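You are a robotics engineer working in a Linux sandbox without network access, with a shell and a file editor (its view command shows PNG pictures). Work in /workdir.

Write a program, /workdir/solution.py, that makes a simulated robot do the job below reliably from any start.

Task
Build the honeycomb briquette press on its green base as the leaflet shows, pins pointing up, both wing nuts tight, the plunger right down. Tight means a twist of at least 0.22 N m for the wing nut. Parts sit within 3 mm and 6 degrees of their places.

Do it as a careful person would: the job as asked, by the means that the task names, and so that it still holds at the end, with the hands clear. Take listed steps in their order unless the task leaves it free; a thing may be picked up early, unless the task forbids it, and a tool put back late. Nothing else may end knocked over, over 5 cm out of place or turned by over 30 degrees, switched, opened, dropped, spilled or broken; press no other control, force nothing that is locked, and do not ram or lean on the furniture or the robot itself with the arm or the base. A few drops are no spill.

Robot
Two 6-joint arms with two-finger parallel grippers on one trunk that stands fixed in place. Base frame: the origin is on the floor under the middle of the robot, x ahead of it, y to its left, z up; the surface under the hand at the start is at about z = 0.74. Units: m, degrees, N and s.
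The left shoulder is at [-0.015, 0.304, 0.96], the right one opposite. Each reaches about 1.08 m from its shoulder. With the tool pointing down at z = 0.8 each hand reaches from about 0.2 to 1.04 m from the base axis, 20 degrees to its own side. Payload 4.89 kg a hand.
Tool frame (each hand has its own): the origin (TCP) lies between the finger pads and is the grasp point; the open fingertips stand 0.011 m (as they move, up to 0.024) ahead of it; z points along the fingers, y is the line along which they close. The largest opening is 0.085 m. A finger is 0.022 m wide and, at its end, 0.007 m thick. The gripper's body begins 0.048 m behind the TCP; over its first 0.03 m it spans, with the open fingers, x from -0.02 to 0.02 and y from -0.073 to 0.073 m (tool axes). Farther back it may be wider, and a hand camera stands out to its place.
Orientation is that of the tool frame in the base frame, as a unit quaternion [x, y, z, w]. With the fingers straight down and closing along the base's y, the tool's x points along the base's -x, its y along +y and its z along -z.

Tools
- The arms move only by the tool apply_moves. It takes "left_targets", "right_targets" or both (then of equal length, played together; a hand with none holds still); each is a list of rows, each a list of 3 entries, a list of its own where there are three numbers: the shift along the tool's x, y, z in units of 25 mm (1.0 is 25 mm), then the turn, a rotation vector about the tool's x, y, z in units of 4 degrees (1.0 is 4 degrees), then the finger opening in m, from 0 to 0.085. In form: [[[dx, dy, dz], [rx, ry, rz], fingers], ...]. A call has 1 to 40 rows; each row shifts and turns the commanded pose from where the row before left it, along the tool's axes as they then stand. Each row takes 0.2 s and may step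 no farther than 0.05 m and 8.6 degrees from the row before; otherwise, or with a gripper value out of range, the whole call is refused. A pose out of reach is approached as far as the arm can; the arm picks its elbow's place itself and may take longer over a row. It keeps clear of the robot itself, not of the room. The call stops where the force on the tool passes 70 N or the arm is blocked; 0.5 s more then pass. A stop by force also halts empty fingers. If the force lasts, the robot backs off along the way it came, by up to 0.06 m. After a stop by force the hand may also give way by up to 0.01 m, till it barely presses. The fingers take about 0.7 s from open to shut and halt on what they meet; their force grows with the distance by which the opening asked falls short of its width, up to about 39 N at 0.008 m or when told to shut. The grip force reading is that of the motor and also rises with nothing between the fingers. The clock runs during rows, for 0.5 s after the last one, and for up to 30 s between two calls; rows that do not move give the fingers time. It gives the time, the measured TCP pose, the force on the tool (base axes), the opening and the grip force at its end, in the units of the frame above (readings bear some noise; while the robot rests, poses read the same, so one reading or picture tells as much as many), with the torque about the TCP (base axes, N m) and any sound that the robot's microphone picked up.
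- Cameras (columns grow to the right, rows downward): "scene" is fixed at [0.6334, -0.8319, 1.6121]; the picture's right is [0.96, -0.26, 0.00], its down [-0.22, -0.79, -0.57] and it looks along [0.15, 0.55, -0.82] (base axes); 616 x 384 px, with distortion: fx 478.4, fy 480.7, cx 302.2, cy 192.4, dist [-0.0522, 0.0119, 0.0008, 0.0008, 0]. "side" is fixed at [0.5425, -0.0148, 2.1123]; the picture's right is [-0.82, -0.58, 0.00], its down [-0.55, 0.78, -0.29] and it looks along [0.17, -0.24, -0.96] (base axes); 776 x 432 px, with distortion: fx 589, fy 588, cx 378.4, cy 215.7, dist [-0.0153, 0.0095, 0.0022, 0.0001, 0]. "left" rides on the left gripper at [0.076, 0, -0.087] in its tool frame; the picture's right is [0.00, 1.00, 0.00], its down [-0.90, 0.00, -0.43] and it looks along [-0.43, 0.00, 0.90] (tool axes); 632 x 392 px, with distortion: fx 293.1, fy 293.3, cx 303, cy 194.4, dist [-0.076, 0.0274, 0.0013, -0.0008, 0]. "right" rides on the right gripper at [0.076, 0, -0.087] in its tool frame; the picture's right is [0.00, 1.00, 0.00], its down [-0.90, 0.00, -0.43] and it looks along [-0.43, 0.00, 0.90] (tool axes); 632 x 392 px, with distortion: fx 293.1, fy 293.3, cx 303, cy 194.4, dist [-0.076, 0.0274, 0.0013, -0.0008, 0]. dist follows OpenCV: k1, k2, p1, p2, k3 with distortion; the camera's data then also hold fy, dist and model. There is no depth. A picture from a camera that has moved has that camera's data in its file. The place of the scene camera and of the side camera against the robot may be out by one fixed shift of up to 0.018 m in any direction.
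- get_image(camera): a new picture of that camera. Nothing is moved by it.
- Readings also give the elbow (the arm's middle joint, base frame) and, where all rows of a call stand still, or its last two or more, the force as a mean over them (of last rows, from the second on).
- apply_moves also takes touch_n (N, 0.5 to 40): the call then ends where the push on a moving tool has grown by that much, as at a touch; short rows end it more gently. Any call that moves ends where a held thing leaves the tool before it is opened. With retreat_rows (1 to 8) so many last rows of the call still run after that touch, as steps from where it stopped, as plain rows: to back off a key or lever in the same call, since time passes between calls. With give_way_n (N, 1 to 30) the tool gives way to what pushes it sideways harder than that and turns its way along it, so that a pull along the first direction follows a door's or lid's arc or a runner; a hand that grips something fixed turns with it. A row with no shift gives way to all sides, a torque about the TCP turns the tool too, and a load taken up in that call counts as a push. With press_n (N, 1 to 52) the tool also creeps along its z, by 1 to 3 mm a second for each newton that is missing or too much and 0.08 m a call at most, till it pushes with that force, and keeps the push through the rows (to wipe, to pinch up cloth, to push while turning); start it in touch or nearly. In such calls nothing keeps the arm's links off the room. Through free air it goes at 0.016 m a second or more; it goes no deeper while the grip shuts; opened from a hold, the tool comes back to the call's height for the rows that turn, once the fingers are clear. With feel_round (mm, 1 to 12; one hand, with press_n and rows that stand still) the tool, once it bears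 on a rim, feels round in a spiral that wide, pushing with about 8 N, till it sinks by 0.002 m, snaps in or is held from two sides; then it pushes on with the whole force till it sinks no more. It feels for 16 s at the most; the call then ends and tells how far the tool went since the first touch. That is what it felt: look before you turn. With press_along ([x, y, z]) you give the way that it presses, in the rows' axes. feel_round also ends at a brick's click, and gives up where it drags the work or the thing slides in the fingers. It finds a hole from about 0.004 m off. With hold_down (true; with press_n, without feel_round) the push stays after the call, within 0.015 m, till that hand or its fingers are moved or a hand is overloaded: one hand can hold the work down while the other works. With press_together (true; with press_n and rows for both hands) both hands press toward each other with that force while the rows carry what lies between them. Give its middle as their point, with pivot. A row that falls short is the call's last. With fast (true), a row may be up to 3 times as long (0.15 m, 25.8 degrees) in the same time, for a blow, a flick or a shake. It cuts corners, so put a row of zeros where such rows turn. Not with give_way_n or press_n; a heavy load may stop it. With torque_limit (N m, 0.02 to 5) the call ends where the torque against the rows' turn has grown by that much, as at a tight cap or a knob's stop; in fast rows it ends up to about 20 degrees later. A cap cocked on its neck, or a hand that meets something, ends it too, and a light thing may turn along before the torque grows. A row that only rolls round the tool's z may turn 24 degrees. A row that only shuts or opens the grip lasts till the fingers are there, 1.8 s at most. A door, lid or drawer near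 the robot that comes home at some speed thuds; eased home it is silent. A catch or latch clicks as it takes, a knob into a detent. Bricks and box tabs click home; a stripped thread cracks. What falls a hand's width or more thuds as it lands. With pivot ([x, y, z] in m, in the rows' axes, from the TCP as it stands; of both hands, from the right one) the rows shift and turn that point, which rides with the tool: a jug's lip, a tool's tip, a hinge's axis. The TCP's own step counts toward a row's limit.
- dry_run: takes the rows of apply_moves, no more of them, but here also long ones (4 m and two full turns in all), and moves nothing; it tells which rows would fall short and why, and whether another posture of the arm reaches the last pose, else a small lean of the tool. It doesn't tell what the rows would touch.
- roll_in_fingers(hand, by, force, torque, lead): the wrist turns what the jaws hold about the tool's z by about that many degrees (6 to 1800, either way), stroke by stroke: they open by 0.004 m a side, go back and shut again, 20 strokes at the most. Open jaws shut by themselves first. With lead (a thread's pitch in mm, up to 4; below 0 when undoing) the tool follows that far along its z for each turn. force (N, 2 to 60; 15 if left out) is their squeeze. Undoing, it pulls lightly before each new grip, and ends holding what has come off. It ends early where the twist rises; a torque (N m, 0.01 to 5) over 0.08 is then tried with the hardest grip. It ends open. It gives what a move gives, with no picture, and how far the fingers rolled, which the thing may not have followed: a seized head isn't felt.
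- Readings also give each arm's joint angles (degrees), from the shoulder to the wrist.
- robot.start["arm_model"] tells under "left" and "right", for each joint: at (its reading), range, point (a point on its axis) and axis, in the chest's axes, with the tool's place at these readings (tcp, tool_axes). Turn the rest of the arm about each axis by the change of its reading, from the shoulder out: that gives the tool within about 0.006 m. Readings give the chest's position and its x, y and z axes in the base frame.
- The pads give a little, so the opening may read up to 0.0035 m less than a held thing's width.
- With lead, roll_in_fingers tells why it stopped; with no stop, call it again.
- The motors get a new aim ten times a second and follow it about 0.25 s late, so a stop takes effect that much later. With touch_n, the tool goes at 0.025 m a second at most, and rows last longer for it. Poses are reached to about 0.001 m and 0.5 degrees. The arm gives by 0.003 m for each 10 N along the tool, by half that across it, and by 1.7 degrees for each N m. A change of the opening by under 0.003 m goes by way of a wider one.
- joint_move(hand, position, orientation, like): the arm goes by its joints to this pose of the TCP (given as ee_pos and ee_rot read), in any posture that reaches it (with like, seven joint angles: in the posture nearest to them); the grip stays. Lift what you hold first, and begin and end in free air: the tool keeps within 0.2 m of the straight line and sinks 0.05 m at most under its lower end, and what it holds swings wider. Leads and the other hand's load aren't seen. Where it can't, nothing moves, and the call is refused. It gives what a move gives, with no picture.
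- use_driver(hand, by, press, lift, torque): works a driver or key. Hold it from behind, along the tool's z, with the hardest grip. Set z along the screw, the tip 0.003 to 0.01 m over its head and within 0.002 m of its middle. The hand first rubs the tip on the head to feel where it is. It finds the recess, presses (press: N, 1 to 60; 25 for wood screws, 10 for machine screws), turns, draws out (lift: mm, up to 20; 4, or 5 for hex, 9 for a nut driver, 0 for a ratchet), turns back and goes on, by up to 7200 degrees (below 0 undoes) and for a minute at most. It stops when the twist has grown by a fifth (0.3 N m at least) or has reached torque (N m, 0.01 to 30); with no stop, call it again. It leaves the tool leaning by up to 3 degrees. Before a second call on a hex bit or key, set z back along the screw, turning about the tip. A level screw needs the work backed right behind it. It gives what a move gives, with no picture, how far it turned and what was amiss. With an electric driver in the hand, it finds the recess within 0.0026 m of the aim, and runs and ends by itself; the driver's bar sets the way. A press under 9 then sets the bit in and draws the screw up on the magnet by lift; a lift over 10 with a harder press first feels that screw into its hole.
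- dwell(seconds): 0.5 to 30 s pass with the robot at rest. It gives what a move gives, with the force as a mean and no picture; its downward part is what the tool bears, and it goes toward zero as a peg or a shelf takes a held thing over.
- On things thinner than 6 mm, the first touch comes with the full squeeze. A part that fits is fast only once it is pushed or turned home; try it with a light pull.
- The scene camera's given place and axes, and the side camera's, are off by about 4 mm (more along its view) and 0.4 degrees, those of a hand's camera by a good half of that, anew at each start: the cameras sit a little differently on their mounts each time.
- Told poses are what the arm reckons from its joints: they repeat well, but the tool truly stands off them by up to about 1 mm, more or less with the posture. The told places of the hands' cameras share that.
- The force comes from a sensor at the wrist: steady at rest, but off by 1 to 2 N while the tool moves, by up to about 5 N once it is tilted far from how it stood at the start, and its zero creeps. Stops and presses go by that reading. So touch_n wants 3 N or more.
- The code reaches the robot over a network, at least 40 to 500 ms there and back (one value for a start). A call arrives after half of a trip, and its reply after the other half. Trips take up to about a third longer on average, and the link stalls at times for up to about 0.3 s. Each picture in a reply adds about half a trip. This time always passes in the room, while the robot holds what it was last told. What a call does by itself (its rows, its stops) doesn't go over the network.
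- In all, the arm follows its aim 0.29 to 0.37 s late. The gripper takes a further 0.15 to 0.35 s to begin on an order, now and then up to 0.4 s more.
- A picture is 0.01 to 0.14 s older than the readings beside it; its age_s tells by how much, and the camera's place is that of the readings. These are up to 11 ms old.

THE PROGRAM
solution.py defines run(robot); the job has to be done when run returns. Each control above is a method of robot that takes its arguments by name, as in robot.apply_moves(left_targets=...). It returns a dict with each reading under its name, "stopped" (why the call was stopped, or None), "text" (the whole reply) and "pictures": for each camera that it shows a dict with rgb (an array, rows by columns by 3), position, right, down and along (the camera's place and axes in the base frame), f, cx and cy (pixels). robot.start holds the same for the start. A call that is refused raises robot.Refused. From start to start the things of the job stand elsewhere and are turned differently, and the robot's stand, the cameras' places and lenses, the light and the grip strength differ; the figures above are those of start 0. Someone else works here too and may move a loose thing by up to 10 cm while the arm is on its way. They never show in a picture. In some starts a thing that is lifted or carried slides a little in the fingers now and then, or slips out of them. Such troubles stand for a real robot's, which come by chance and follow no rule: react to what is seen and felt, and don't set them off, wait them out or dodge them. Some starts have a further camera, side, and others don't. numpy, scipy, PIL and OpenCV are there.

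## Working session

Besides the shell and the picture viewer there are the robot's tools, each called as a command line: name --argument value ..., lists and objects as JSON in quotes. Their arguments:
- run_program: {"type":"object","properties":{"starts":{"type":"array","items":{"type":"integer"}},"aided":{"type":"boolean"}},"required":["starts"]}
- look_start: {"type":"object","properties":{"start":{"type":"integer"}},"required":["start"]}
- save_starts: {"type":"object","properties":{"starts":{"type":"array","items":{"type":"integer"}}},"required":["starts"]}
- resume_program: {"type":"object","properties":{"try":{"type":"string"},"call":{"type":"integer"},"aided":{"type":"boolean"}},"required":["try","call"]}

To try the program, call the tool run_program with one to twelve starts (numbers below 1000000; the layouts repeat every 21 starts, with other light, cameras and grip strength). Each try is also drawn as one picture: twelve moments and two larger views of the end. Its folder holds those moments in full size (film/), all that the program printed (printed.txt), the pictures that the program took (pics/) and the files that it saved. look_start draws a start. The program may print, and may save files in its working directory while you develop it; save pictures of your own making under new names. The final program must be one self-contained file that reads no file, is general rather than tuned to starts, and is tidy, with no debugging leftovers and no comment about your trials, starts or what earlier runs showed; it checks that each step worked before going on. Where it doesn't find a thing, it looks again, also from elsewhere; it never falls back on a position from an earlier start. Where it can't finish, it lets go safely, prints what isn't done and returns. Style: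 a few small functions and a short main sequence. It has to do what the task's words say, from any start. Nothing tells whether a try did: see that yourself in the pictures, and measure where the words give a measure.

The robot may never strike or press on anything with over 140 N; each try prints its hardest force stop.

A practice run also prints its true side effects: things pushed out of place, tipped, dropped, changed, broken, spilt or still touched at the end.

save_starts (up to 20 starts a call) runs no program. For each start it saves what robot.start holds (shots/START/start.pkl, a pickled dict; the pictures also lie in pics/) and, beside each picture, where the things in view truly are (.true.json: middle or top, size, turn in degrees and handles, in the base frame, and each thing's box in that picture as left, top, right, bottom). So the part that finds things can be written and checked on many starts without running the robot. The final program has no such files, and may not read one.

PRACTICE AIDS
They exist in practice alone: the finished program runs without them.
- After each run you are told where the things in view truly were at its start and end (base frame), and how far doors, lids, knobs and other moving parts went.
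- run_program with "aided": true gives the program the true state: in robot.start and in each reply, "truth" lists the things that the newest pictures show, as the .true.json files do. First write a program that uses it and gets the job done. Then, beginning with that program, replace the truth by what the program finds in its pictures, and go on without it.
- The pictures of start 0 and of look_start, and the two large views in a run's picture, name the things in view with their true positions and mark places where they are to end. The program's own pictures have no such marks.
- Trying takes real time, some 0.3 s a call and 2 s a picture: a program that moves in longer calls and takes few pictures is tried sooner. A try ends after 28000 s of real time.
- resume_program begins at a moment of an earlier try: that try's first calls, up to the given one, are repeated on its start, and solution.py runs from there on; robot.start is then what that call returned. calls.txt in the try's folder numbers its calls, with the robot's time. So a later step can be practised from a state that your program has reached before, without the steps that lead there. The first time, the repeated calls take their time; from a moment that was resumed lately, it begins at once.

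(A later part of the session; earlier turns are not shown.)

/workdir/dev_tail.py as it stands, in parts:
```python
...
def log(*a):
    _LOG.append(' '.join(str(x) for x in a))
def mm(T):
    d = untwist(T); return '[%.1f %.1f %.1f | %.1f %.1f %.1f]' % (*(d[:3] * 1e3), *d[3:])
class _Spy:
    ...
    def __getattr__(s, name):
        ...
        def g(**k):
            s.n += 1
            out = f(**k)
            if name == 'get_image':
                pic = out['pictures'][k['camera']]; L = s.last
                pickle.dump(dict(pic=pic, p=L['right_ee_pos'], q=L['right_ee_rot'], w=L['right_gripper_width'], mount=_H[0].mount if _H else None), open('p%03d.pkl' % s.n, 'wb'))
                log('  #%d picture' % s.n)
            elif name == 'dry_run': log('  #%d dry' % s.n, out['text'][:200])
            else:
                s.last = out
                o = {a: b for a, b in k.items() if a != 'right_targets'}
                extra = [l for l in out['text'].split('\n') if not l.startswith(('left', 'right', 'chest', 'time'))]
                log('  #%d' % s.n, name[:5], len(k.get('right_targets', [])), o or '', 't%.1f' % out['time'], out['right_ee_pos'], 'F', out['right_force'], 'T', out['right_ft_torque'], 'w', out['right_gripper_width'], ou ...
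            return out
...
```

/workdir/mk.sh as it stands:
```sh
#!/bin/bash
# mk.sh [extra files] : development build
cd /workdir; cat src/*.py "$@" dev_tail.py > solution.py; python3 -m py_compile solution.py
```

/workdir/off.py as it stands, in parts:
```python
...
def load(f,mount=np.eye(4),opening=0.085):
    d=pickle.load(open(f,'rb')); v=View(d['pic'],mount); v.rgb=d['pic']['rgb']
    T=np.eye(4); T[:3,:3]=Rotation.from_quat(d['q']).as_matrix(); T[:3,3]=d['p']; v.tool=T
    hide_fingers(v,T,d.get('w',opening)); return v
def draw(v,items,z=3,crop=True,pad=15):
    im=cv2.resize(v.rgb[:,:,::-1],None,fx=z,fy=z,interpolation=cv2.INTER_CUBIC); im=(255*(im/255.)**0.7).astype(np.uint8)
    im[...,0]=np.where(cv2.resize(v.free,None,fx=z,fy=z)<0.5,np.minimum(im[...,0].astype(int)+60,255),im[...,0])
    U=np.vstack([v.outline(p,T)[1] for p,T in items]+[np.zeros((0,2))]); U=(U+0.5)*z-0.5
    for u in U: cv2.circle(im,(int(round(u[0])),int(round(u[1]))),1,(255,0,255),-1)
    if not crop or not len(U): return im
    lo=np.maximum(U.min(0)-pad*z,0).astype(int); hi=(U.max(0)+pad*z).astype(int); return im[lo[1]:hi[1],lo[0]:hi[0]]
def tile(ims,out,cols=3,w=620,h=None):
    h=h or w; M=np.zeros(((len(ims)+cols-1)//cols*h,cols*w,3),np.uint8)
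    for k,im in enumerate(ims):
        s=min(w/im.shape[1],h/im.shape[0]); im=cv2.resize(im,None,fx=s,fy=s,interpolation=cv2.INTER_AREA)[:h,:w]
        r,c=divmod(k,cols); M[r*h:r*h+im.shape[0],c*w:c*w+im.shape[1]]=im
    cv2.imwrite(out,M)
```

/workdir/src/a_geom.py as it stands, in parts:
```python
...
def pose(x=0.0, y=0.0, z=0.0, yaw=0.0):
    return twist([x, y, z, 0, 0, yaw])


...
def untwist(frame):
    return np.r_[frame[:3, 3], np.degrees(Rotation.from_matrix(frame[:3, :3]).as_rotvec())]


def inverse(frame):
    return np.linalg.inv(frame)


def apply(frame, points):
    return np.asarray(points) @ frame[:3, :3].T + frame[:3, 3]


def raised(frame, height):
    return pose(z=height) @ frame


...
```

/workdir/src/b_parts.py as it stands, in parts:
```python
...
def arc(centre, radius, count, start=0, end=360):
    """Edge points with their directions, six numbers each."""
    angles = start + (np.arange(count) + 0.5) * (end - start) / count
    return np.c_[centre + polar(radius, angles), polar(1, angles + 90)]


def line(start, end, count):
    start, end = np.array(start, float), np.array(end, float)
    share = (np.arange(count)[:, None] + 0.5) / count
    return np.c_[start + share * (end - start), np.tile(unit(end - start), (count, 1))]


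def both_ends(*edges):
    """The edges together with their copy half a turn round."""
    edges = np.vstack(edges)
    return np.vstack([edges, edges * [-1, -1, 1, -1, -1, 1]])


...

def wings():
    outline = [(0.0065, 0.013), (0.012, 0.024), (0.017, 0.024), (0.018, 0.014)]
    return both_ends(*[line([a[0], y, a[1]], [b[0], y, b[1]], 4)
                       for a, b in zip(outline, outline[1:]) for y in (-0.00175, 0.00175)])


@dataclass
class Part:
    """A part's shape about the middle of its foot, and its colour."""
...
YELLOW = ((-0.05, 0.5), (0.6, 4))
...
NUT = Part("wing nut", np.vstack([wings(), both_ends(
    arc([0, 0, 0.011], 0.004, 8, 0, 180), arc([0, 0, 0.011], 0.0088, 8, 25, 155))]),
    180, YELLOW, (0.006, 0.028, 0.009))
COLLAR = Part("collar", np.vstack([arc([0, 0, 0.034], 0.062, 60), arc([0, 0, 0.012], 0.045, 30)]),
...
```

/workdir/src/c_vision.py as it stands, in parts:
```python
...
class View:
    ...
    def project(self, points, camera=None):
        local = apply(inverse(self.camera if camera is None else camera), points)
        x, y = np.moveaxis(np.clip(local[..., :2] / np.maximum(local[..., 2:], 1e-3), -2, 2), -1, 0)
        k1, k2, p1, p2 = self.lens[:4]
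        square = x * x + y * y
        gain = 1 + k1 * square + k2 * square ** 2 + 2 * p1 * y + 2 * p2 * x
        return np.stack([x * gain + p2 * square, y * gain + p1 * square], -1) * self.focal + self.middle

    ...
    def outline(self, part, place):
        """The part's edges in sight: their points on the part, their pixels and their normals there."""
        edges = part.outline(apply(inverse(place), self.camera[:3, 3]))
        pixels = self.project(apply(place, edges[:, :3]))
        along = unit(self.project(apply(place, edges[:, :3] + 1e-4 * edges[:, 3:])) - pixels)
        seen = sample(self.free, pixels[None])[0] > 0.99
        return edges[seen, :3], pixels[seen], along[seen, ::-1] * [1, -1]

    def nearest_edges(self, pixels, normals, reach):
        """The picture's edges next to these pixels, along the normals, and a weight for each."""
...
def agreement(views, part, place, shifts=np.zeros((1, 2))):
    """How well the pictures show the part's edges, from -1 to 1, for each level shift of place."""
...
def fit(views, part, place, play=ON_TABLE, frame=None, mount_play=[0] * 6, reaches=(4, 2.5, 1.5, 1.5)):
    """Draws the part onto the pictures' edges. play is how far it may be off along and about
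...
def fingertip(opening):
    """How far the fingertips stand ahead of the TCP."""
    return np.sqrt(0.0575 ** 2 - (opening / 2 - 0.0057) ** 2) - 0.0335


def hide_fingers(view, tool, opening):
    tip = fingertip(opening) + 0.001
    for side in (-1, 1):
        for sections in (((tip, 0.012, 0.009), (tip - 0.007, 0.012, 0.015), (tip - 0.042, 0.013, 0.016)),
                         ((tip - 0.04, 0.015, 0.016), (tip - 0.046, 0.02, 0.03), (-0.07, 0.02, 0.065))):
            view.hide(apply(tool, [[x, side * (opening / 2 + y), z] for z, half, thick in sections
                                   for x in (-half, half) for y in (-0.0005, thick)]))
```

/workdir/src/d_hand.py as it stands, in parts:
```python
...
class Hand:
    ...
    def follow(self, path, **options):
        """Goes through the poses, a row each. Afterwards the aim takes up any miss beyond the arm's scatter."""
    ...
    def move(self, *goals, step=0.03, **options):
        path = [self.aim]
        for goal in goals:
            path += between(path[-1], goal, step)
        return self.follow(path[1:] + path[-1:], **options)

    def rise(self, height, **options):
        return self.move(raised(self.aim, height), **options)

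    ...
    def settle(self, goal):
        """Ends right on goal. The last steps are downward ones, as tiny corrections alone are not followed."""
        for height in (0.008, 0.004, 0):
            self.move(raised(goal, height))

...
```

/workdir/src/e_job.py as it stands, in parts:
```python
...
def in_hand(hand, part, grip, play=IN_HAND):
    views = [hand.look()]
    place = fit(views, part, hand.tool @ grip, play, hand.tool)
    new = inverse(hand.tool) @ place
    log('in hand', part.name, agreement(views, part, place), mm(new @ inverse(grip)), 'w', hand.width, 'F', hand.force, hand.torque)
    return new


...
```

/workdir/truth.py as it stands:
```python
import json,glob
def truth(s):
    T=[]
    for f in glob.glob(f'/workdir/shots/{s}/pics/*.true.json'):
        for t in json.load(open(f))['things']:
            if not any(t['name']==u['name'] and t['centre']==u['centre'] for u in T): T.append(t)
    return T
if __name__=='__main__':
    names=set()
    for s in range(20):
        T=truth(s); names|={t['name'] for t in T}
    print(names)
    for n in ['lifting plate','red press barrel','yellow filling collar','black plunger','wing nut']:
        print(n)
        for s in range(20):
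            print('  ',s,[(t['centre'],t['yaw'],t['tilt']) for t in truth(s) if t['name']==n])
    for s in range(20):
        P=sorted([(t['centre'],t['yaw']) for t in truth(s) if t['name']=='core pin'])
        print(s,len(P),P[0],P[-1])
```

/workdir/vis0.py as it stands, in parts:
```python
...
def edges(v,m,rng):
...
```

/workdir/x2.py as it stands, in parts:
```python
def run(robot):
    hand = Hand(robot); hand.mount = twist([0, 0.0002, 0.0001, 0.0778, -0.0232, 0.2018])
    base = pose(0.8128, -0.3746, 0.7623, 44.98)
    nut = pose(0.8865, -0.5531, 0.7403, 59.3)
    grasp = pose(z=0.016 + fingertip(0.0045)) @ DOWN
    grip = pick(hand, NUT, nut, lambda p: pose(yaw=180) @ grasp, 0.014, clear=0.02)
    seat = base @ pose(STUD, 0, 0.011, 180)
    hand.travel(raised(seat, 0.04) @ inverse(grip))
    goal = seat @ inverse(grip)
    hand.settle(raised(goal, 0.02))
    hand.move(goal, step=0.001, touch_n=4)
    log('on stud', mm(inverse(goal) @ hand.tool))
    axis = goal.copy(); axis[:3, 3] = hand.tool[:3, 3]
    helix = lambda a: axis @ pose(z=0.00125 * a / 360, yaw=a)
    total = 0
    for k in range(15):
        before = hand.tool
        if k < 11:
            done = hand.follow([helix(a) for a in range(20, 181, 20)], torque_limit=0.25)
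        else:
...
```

View /workdir/v/a.png

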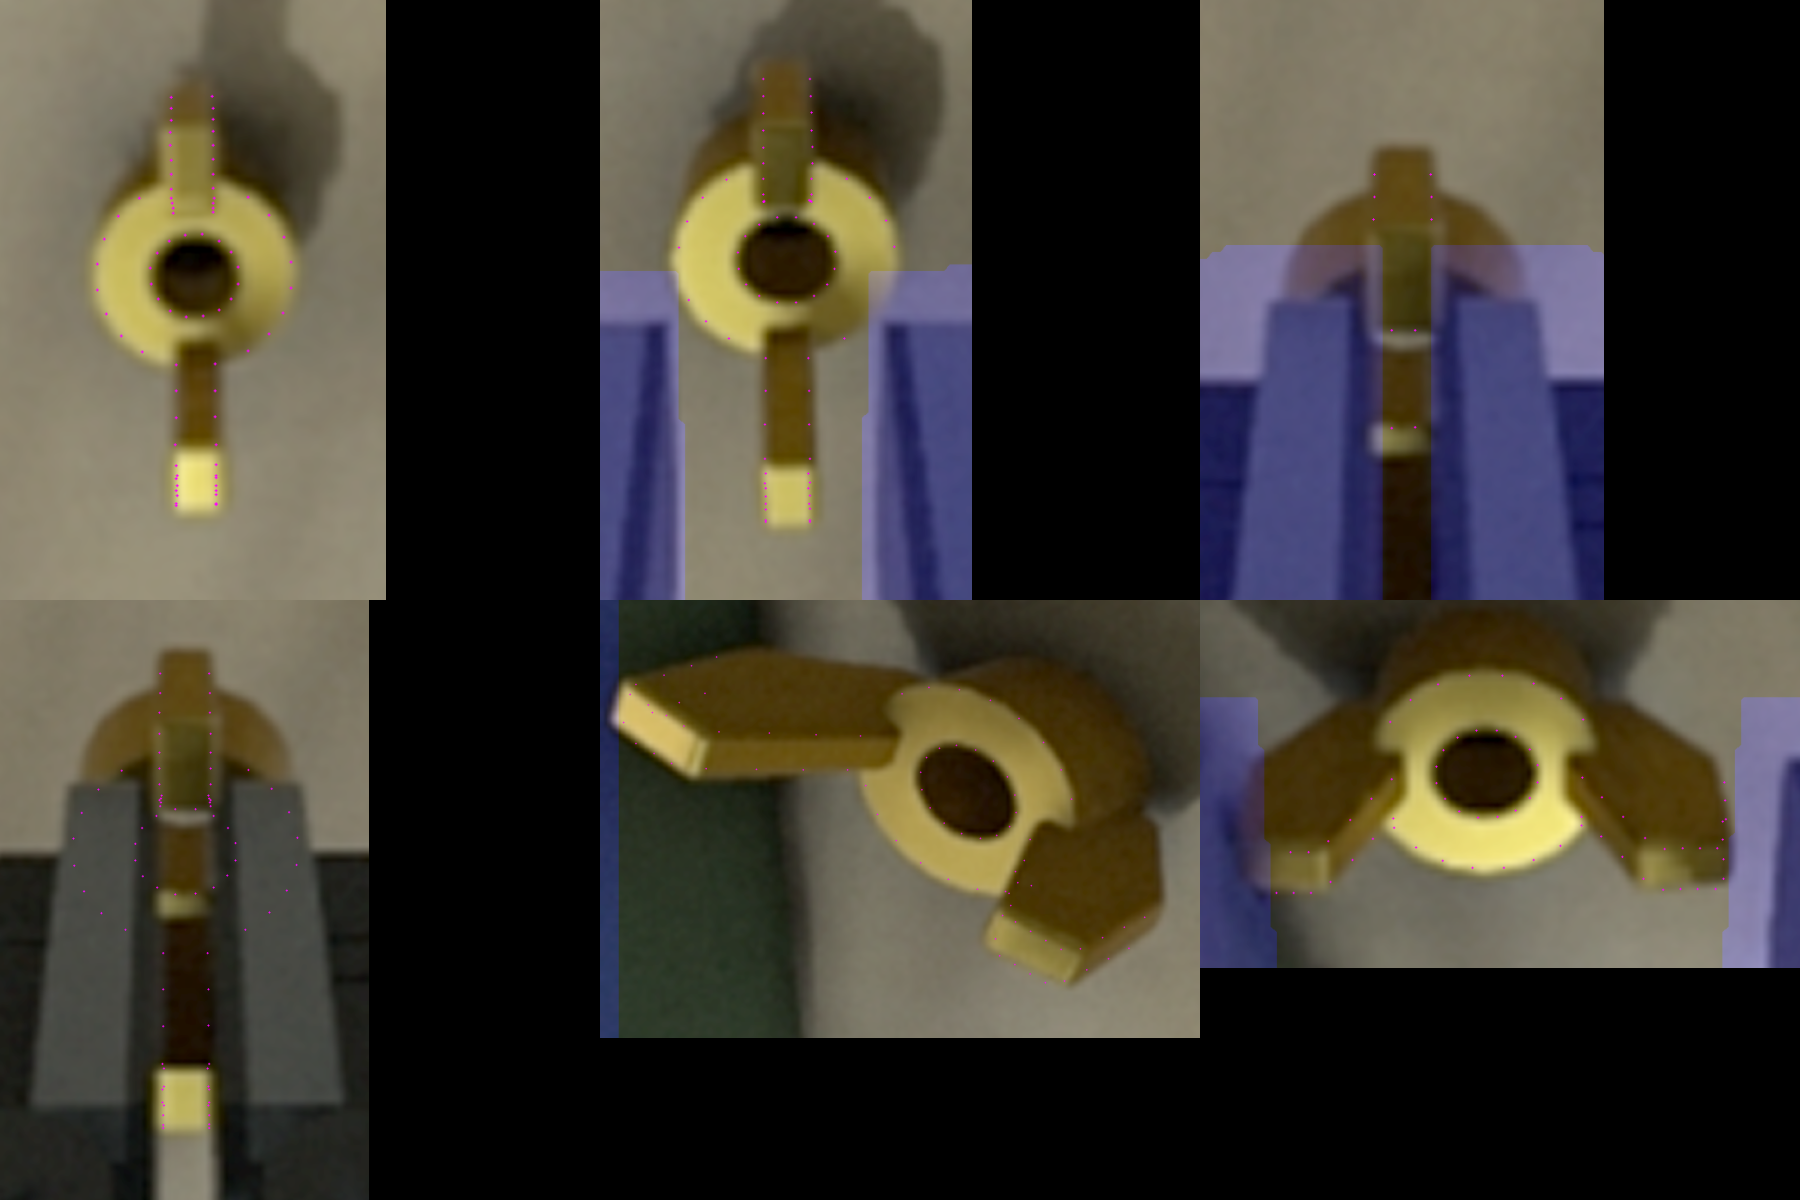

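```bash
cd /workdir && python3 - <<'E'
s=open('src/b_parts.py').read()
a=s.index('def wings'); b=s.index('@dataclass')
s=s[:a]+'''def wings():
    corners = [(0.0065, 0.013), (0.012, 0.024), (0.017, 0.024), (0.018, 0.014)]
    return both_ends(*[line([a[0], y, a[1]], [b[0], y, b[1]], 3)
                       for a, b in zip(corners, corners[1:]) for y in (-0.002, 0.002)],
                     *[line([x, -0.0015, z], [x, 0.0015, z], 3) for x, z in corners[1:]])


'''+s[b:]
s=s.replace('''    arc([0, 0, 0.011], 0.004, 8, 0, 180), arc([0, 0, 0.011], 0.0088, 8, 25, 155))]),
    180, YELLOW, (0.006, 0.028, 0.009))''','''    arc([0, 0, 0.011], 0.004, 8, 0, 180), arc([0, 0, 0.011], 0.009, 8, 25, 155), arc([0, 0, 0], 0.009, 12, 20, 160))]),
    180, YELLOW, (0.006, 0.028, 0.009), [([0, 0, 0], [0, 0, 0.011], 0.009, 0.009)])''')
open('src/b_parts.py','w').write(s)
s=open('src/c_vision.py').read()
s=s.replace("for y in (-0.0005, thick)","for y in (0.0003, thick)").replace("tip = fingertip(opening) + 0.001","tip = fingertip(opening) + 0.0005")
open('src/c_vision.py','w').write(s)
E
cat > t3.py <<'E'
from off import *
def L(d,n):
    f=f'runs/{d}/p%03d.pkl'%n; return load(f,pickle.load(open(f,'rb'))['mount'])
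ims=[]
for d,tp in (('009_start0',(0.8868,-0.5536,0.7774)),('011_start0',(0.8877,-0.5532,0.7805))):
    nut=pose(0.8865,-0.5531,0.7403,59.3)
    for n in (2,6):
        v=L(d,n); nut=fit([v],NUT,nut); print(untwist(nut),agreement([v],NUT,nut))
    ims.append(draw(v,[(NUT,nut)],8,pad=12)); 
    t=pose(*tp); v=L(d,10); t[:3,:3]=v.tool[:3,:3]; g=inverse(t)@nut
    for n in (10,12,16) if d<'010' else (10,):
        v=L(d,n); P=fit([v],NUT,v.tool@g,[.002,.001,.0003,0,1,0],v.tool); print(d,n,apply(inverse(v.tool),P[:3,3])*1e3,g[:3,3]*1e3,agreement([v],NUT,P))
        ims.append(draw(v,[(NUT,P)],8,pad=12))
tile(ims,'v/a.png',6,300,600)
E
sed -i 's/cv2.circle(im,(int(round(u\[0\])),int(round(u\[1\]))),1,/cv2.circle(im,(int(round(u[0])),int(round(u[1]))),1+z\/\/6,/' off.py; python3 t3.py
```

```text
[ 0.8868 -0.5531  0.7403  0.      0.     60.4943] [0.5383]
[ 0.887  -0.5532  0.7403  0.      0.     60.6705] [0.583]
009_start0 10 [ 0.514  -0.448  37.1515] [ 0.3028  0.102  37.1013] [0.4107]
009_start0 12 [ 0.4263  0.0671 37.1252] [ 0.3028  0.102  37.1013] [0.496]
009_start0 16 [ 1.2084  0.1246 37.1076] [ 0.3028  0.102  37.1013] [0.3853]
[ 0.8867 -0.5532  0.7403  0.      0.     60.5569] [0.5377]
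[ 0.887  -0.5536  0.7403  0.      0.     60.6853] [0.5364]
011_start0 10 [-0.9445 -0.4634 40.2049] [-0.8543 -0.3739 40.1965] [0.4302]
```

View /workdir/v/a.png

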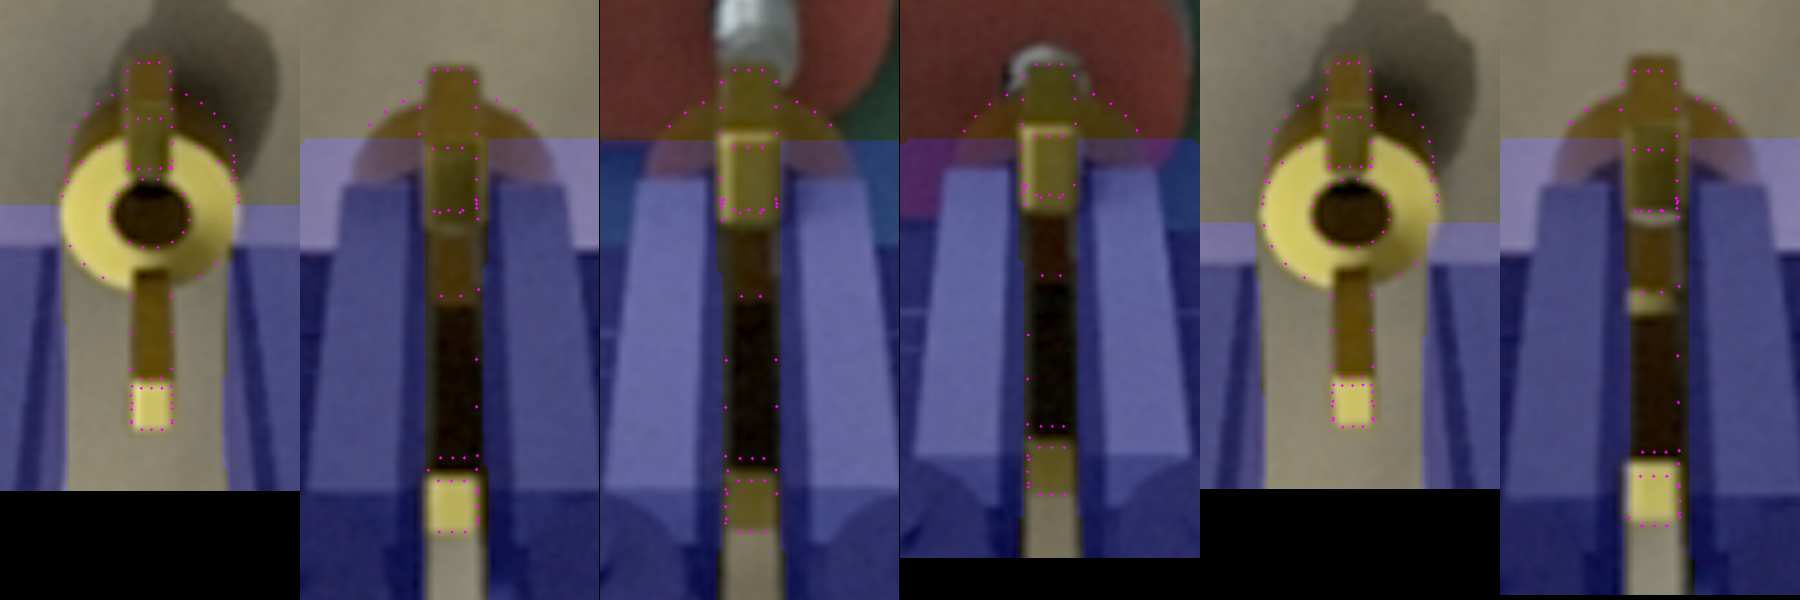

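```bash
cd /workdir && cat > t3.py <<'E'
from off import *
from scipy.optimize import least_squares
def L(d,n):
    f=f'runs/{d}/p%03d.pkl'%n; return load(f,pickle.load(open(f,'rb'))['mount'])
V=[(L(d,n),pose(0.8868,-0.5533,0.7403,60.5)) for d in ('009_start0','011_start0') for n in (2,6)]
m=V[0][0].mount
for n in ('n1','n2','n3'):
    v=load(f'runs/003_start0/{n}.pkl',m,0.035); V+=[(v,pose(0.8315,-0.4727,0.7403,-66)),(v,pose(0.8868,-0.5533,0.7403,60.5))]
def model(x):
    c=[(x[0],0.011),(x[1],x[2]),(x[3],x[2]),(x[4],x[5])]; h=x[6]
    return Part('n',both_ends(*[line([a[0],y,a[1]],[b[0],y,b[1]],4) for a,b in zip(c,c[1:]) for y in (-h,h)],*[line([a,-0.0013,z],[a,0.0013,z],4) for a,z in c[1:]],
      arc([0,0,x[7]],x[8],10,0,180),arc([0,0,x[7]],x[9],10,25,155),arc([0,0,0],x[10],12,20,160)),180,rods=[([0,0,0],[0,0,0.0105],0.0088,0.0088)])
x=np.array([.006,.011,.024,.018,.018,.014,.002,.011,.004,.009,.009])
for it in range(5):
    P=model(x); V=[(v,fit([v],P,T)) for v,T in V]; F=[]
    for v,T in V:
        pts,pix,nor=v.outline(P,T); idx=[np.argmin(np.linalg.norm(P.edges[:,:3]-p,axis=1)) for p in pts]; ok=np.array([np.linalg.norm(P.edges[i,:3]-p)<1e-7 for i,p in zip(idx,pts)])
        e,w=v.nearest_edges(pix,nor,3 if it<2 else 1.5); F.append((v,T,np.array(idx)[ok],nor[ok],e[ok],w[ok]))
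    x=least_squares(lambda x:np.concatenate([((v.project(apply(T,model(x).edges[i,:3]))-e)*n).sum(1)*np.sqrt(w) for v,T,i,n,e,w in F]),x,loss='cauchy',f_scale=0.4,x_scale=1e-3,diff_step=1e-3).x
    print(x*1e3,np.round([agreement([v],P,T)[0] for v,T in V],2))
tile([draw(v,[(model(x),T)],8,pad=5) for v,T in V],'v/a.png',5,360)
E
python3 t3.py
```

```text
[ 5.4797 11.1275 23.6567 17.7818 18.7188 13.3243  1.9536 10.9704  4.3016  8.9811  8.977 ] [0.53 0.63 0.53 0.6  0.64 0.64 0.69 0.57 0.68 0.51]
[ 5.5413 11.1352 23.6912 17.7447 18.8228 13.3845  1.9053 10.9642  4.3044  8.975   8.9804] [0.52 0.62 0.52 0.59 0.63 0.64 0.68 0.59 0.69 0.53]
[ 5.5147 11.1579 23.675  17.7061 18.8166 13.4125  1.8749 10.9603  4.3081  8.9724  8.9969] [0.52 0.63 0.51 0.59 0.63 0.64 0.67 0.59 0.68 0.52]
[ 5.5099 11.1369 23.651  17.6621 18.8134 13.4405  1.8655 10.9678  4.3112  8.9747  9.0069] [0.52 0.63 0.51 0.58 0.63 0.64 0.67 0.58 0.69 0.52]
[ 5.5002 11.1326 23.6518 17.6677 18.8022 13.4887  1.8638 10.9741  4.3096  8.9762  9.0005] [0.52 0.63 0.51 0.58 0.63 0.64 0.67 0.59 0.69 0.52]
```

View /workdir/v/a.png

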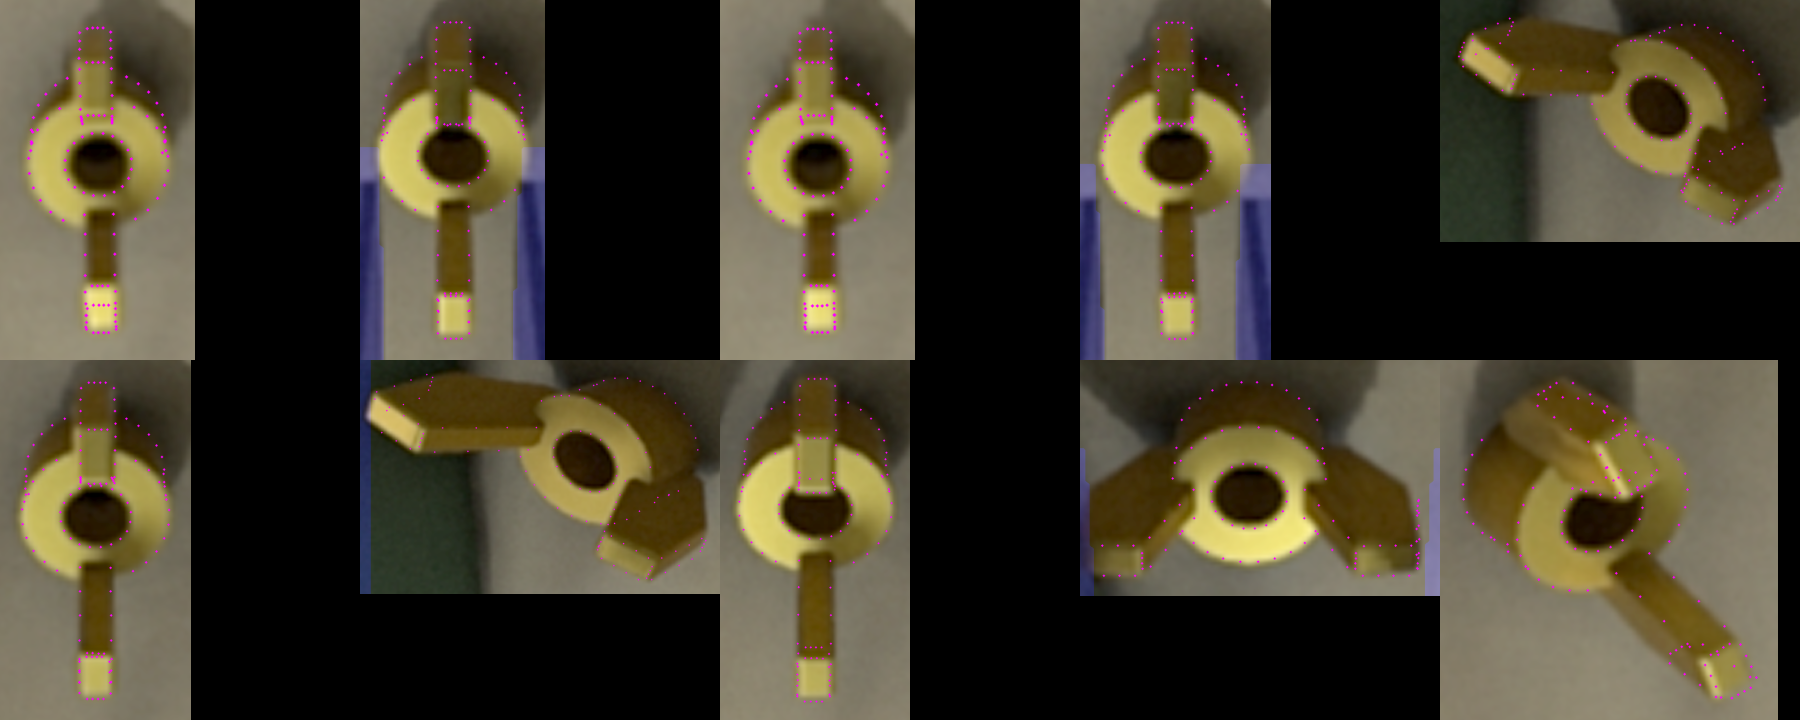

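```bash
cd /workdir && sed -i 's/corners = \[.*/corners = [(0.0055, 0.011), (0.0111, 0.0237), (0.0177, 0.0237), (0.0188, 0.0135)]/; s/for y in (-0.002, 0.002)/for y in (-0.0019, 0.0019)/; s/arc(\[0, 0, 0.011\], 0.004, 8/arc([0, 0, 0.011], 0.0043, 8/' src/b_parts.py && python3 - <<'E'
s=open('x2.py').read()
s=s.replace('''    goal = seat @ inverse(grip)
    hand.settle(raised(goal, 0.02))
    hand.move(goal, step=0.001, touch_n=4)
''','''    grip = in_hand(hand, NUT, grip, [.002, .0003, .0003, 0, 1, 0])
    goal = seat @ inverse(grip)
    for off in ((0.002, 0), (-0.0015, 0.0015), (0, 0)):
        hand.settle(raised(goal @ pose(*off), 0.018))
        hand.move(goal @ pose(*off), step=0.001, touch_n=4)
        log('first', off, mm(inverse(goal) @ hand.tool))
        if hand.tool[2, 3] - goal[2, 3] > 0.01:
            hand.follow([hand.aim] * 3, press_n=6, feel_round=3)
            log('felt', mm(inverse(goal) @ hand.tool))
        if off != (0, 0):
            hand.rise(0.02, step=0.004); in_hand(hand, NUT, grip, [.002, .0003, .0003, 0, 1, 0])
''')
open('x2.py','w').write(s)
E
sed -i "s/' '.join(extra)\[:260\]/' '.join(extra).replace('the force on the tool changed by as much as was asked; the commanded pose now lies on the row\\\\'s line, as far along as the tool got', 'TOUCH')[:400]/" dev_tail.py; ./mk.sh x2.py
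```

```text
(no output)
```

resume_program --try "008_start0" --call 203

```text
start 0: the program ran to its end; ended at 606 s after 119 calls; force stops 0; side effects: none; picture: runs/012_start0/film.png
truly, at the start (base frame, m): lifting plate middle [0.904, -0.194, 0.757], turned -49.0 degrees; core pin middle [0.737, -0.202, 0.789], turned -121.0 degrees; core pin middle [0.72, -0.23, 0.789], turned -121.0 degrees; core pin middle [0.704, -0.258, 0.789], turned -121.0 degrees; core pin middle [0.688, -0.285, 0.789], turned -121.0 degrees; core pin middle [0.672, -0.313, 0.789], turned -121.0 degrees; core pin middle [0.655, -0.34, 0.789], turned -121.0 degrees; core pin middle [0.639, -0.368, 0.789], turned -121.0 degrees; red press barrel middle [0.568, -0.453, 0.775], turned -41.0 degrees; yellow filling collar middle [1.022, -0.346, 0.757], turned -137.0 degrees; black plunger middle [0.756, -0.549, 0.811], turned -155.0 degrees; wing nut middle [0.887, -0.553, 0.752], turned -119.0 degrees; wing nut middle [0.832, -0.473, 0.752], turned -66.0 degrees; red geared roller middle [0.409, -0.523, 0.769], turned -45.0 degrees; white geared roller middle [0.472, -0.57, 0.769], turned 135.0 degrees; roller cradle middle [0.441, -0.546, 0.746], turned -135.0 degrees
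truly, at the end (base frame, m): lifting plate middle [0.813, -0.374, 0.765], turned -135.0 degrees; core pin middle [0.84, -0.381, 0.791], turned -107.0 degrees; core pin middle [0.821, -0.402, 0.791], turned 118.0 degrees; core pin middle [0.794, -0.394, 0.791], turned -106.0 degrees; core pin middle [0.786, -0.367, 0.791], turned -166.0 degrees; core pin middle [0.806, -0.347, 0.791], turned 134.0 degrees; core pin middle [0.833, -0.354, 0.791], turned -105.0 degrees; core pin middle [0.814, -0.374, 0.791], turned -106.0 degrees; red press barrel middle [0.813, -0.375, 0.803], turned 45.0 degrees; yellow filling collar middle [1.022, -0.346, 0.757], turned -137.0 degrees; black plunger middle [0.756, -0.549, 0.811], turned -155.0 degrees; wing nut middle [0.876, -0.312, 0.785], turned 23.0 degrees; wing nut middle [0.832, -0.473, 0.752], turned -66.0 degrees; plate rest middle [0.904, -0.194, 0.747], turned -139.0 degrees; pin block middle [0.688, -0.285, 0.752], turned -121.0 degrees; press leaflet middle [1.063, -0.581, 0.873], turned -133.0 degrees
```

```bash
cd /workdir; grep -v '^  #' runs/012_start0/log.txt; grep -i -E 'sound|crack|click|hear|feel_' runs/012_start0/log.txt | cut -c1-600
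```

```text
relook wing nut [0.5161] [-0.1 -0.2 0.0 | 0.0 0.0 0.9]
relook wing nut [0.6003] [-0.1 -0.5 0.0 | 0.0 0.0 0.3]
in hand wing nut [0.5515] [0.6 -0.7 -0.3 | 0.1 -0.8 -0.2] w 0.0046 F [-0.5  0.2 -0.9] [-0.04 -0.09 -0.03]
in hand wing nut [0.3861] [0.6 0.6 0.0 | -0.0 0.1 0.0] w 0.0046 F [-0.5  0.  -0.3] [-0.02 -0.09  0.01]
first (0.002, 0) [2.3 -0.1 -15.4 | 0.1 0.3 -0.1]
felt [0.3 -0.4 -8.0 | 0.0 -0.2 -0.1]
in hand wing nut [0.4371] [-0.3 0.4 -0.0 | -0.0 -0.2 -0.0] w 0.0046 F [-0.4 -0.1 -0.8] [-0.01 -0.08 -0.01]
first (-0.0015, 0.0015) [-1.5 1.4 -15.6 | -0.0 -0.0 -0.1]
felt [0.3 -0.5 -8.4 | 0.0 -0.2 -0.1]
in hand wing nut [0.3733] [0.2 0.3 0.0 | -0.0 -0.2 -0.0] w 0.0046 F [-0.4  0.1 -1.1] [-0.06 -0.07 -0.01]
first (0, 0) [0.3 -0.2 -8.6 | 0.3 0.1 -0.1]
on stud [0.3 -0.2 -8.6 | 0.3 0.1 -0.1]
turned True [1.0 -0.2 -8.0 | -0.5 0.1 179.8] [ 2.  -0.9 -0.4] [ 0.18 -0.3   0.03]
turned True [-0.0 -0.6 -7.3 | -0.4 0.5 179.8] [-0.7 -0.6  0. ] [ 0.16 -0.3   0.02]
turned True [0.1 -0.5 -6.2 | 0.6 -0.4 -179.9] [-1.4 -0.3  0.3] [ 0.13 -0.2   0.04]
turned True [0.4 -0.3 -5.7 | 0.7 -0.2 -179.7] [-1.5 -0.3  0.2] [ 0.17 -0.22  0.04]
turned True [0.0 -0.4 -5.1 | -0.9 0.1 179.8] [0.1 2.8 0.2] [ 0.25 -0.27  0.02]
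turned True [-0.4 -0.2 -4.4 | 0.5 -0.1 -179.9] [-1.8 -0.3  0.2] [ 0.16 -0.29  0.03]
turned True [0.1 -0.5 -4.2 | -0.2 -0.0 179.7] [-1.4  0.2 -0.3] [ 0.19 -0.23  0.05]
turned True [0.2 -0.2 -3.3 | 0.5 -0.1 -179.8] [-0.7  2.8  0.1] [ 0.29 -0.26  0.04]
turned True [0.4 -0.4 -2.6 | 0.5 -0.1 -179.7] [-1.3 -0.2  0. ] [ 0.26 -0.28  0.05]
turned True [-0.2 -0.4 -1.9 | -0.8 0.4 179.8] [-1.   3.1  0.2] [ 0.2  -0.32  0.03]
turned True [0.2 -0.4 -2.3 | 0.5 -0.1 -179.8] [0.2 3.  2.4] [ 0.16 -0.16  0.05]
step 11 10 [0.6 0.1 0.6 | 0.2 0.3 9.8] [-0.08  0.07  0.03] 0.0046 [-0.1  0.6  0. ]
step 11 20 [0.6 0.1 0.6 | -0.1 0.4 20.0] [-0.05  0.11  0.03] 0.0046 [-3.   1.1  0.3]
step 11 30 [0.6 0.1 0.6 | -0.2 0.3 30.2] [-0.07  0.17  0.03] 0.0046 [-3.   1.3 -0.1]
step 11 40 [0.5 0.2 0.7 | -0.1 0.2 40.1] [-0.03  0.22  0.03] 0.0046 [-2.8  1.3  0. ]
step 11 50 [0.5 0.4 0.7 | -0.2 0.3 50.0] [0.06 0.11 0.03] 0.0046 [-4.6 -1.2 -0.4]
step 11 60 [0.1 0.6 0.5 | -0.3 0.1 59.9] [0.07 0.28 0.03] 0.0046 [-6.3  1.9  0.3]
step 11 70 [0.1 0.6 0.6 | -0.4 0.2 70.2] [0.08 0.06 0.03] 0.0046 [-7.1  1.1 -1.6]
step 11 80 [-0.1 0.6 0.6 | -0.3 -0.1 79.8] [0.16 0.23 0.02] 0.0046 [-6.7  1.7 -1.1]
step 11 90 [-0.2 0.7 0.6 | -0.3 -0.0 89.9] [0.14 0.17 0.04] 0.0046 [-10.4   1.9  -1.2]
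step 11 100 [-0.3 0.7 0.6 | -0.3 0.1 99.9] [0.19 0.2  0.02] 0.0046 [-9.   3.7 -2. ]
step 11 110 [-0.5 0.6 0.7 | -0.3 0.2 110.1] [0.15 0.1  0.04] 0.0046 [-8.9  4.2 -1.2]
step 11 120 [-0.5 0.6 0.7 | -0.4 0.1 119.9] [0.32 0.27 0.03] 0.0046 [-11.4   4.3  -1. ]
step 11 130 [-0.6 0.6 0.7 | -0.5 -0.1 129.8] [0.27 0.19 0.02] 0.0046 [-10.9   6.6  -1.1]
step 11 140 [-0.7 0.4 0.9 | -0.3 0.1 139.9] [ 0.31  0.16 -0.01] 0.0046 [-11.3   5.9  -0.9]
step 11 150 [-0.7 0.4 1.0 | -0.5 -0.3 149.8] [0.21 0.09 0.02] 0.0046 [-9.8  9.3 -2. ]
step 11 160 [-0.9 0.1 1.0 | -0.2 0.3 159.9] [ 0.41 -0.04  0.01] 0.0046 [-10.6   8.3  -1. ]
step 11 170 [-0.9 0.1 1.0 | -0.4 -0.0 169.9] [0.18 0.08 0.01] 0.0046 [-5.5 10.8 -2.4]
step 11 180 [-0.8 -0.1 1.0 | -0.4 -0.1 179.7] [0.22 0.06 0.05] 0.0046 [-5.8 10.3 -2.1]
turned True [-0.4 -0.4 -0.7 | -0.4 -0.1 179.7] [-5.8 10.3 -2.1] [0.22 0.06 0.05]
step 12 10 [2.0 -2.5 -5.2 | 0.7 0.6 9.9] [-0.21  0.22  0.05] 0.0049 [-5.9 -4.9 16.2]
step 12 20 [2.5 -2.2 -5.2 | 0.5 0.6 19.9] [-0.44  0.36  0.12] 0.0049 [ -9.  -11.9  25.7]
step 12 30 [2.5 -2.3 -5.2 | 0.3 0.3 29.9] [-0.64  0.54  0.2 ] 0.0046 [-12.8 -18.1  34.5]
turned False [2.8 -2.7 -6.3 | 0.3 0.3 29.9] [-12.8 -18.1  34.5] [-0.64  0.54  0.2 ]
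dwell [2.8 -2.6 -6.3 | 0.3 0.3 29.9] [-0.66  0.5   0.15] 0.0046
dwell [2.8 -2.8 -6.3 | 0.4 0.3 32.0] [-0.63  0.44  0.18] 0.0046
dwell [2.8 -3.2 -6.2 | 0.3 0.6 34.0] [-0.52  0.45  0.21] 0.0046
dwell [1.0 -5.6 -2.2 | 0.4 -1.2 36.6] [-0.26 -0.2  -0.12] 0.0
dwell [1.1 -6.3 -2.2 | 0.5 -1.2 36.5] [-0.07 -0.07 -0.01] 0.0
dwell [1.1 -6.1 -2.3 | 0.7 -1.1 38.3] [-0.14 -0.12  0.  ] 0.0
dwell [1.1 -5.9 -2.2 | 0.5 -1.3 40.3] [-0.11 -0.08  0.01] 0.0
dwell [0.9 -5.8 -2.3 | 0.6 -1.1 42.2] [-0.09 -0.08  0.  ] 0.0
dwell [0.9 -5.9 -2.3 | 0.3 -1.4 44.5] [-0.08 -0.07 -0.01] 0.0
dwell [0.9 -5.8 -2.1 | 0.4 -1.4 46.5] [-0.06 -0.09  0.  ] 0.0
dwell [0.9 -5.7 -2.1 | 0.3 -1.6 48.4] [-0.08 -0.12  0.  ] 0.0
dwell [0.8 -5.8 -2.2 | 0.1 -1.3 50.4] [-0.06 -0.08  0.01] 0.0
dwell [0.8 -5.8 -2.1 | 0.1 -1.4 52.3] [-0.08 -0.04  0.02] 0.0
dwell [0.9 -5.9 -2.1 | 0.1 -1.5 54.4] [-0.06 -0.09  0.  ] 0.0
  #17 apply 3 {'press_n': 6, 'feel_round': 3} t408.8 [0.8762, -0.3119, 0.8207] F [-0.3, -0.2, 0.7] T [-0.02, -0.13, -0.01] w 0.0046 36.3 q6 -46.5 the right tool went since the first touch: [0.0017, 0.0012, -0.0074] stopped in row 3 (right hand): it sank and bears again, or is held from two sides; the commanded pose is now the measured one
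  #24 apply 3 {'press_n': 6, 'feel_round': 3} t422.4 [0.8763, -0.312, 0.8211] F [0.5, -0.4, 0.9] T [0.06, -0.06, 0.0] w 0.0046 35.9 q6 -46.6 the right tool went since the first touch: [-0.0001, -0.0027, -0.0073] stopped in row 3 (right hand): it sank and bears again, or is held from two sides; the commanded pose is now the measured one
```

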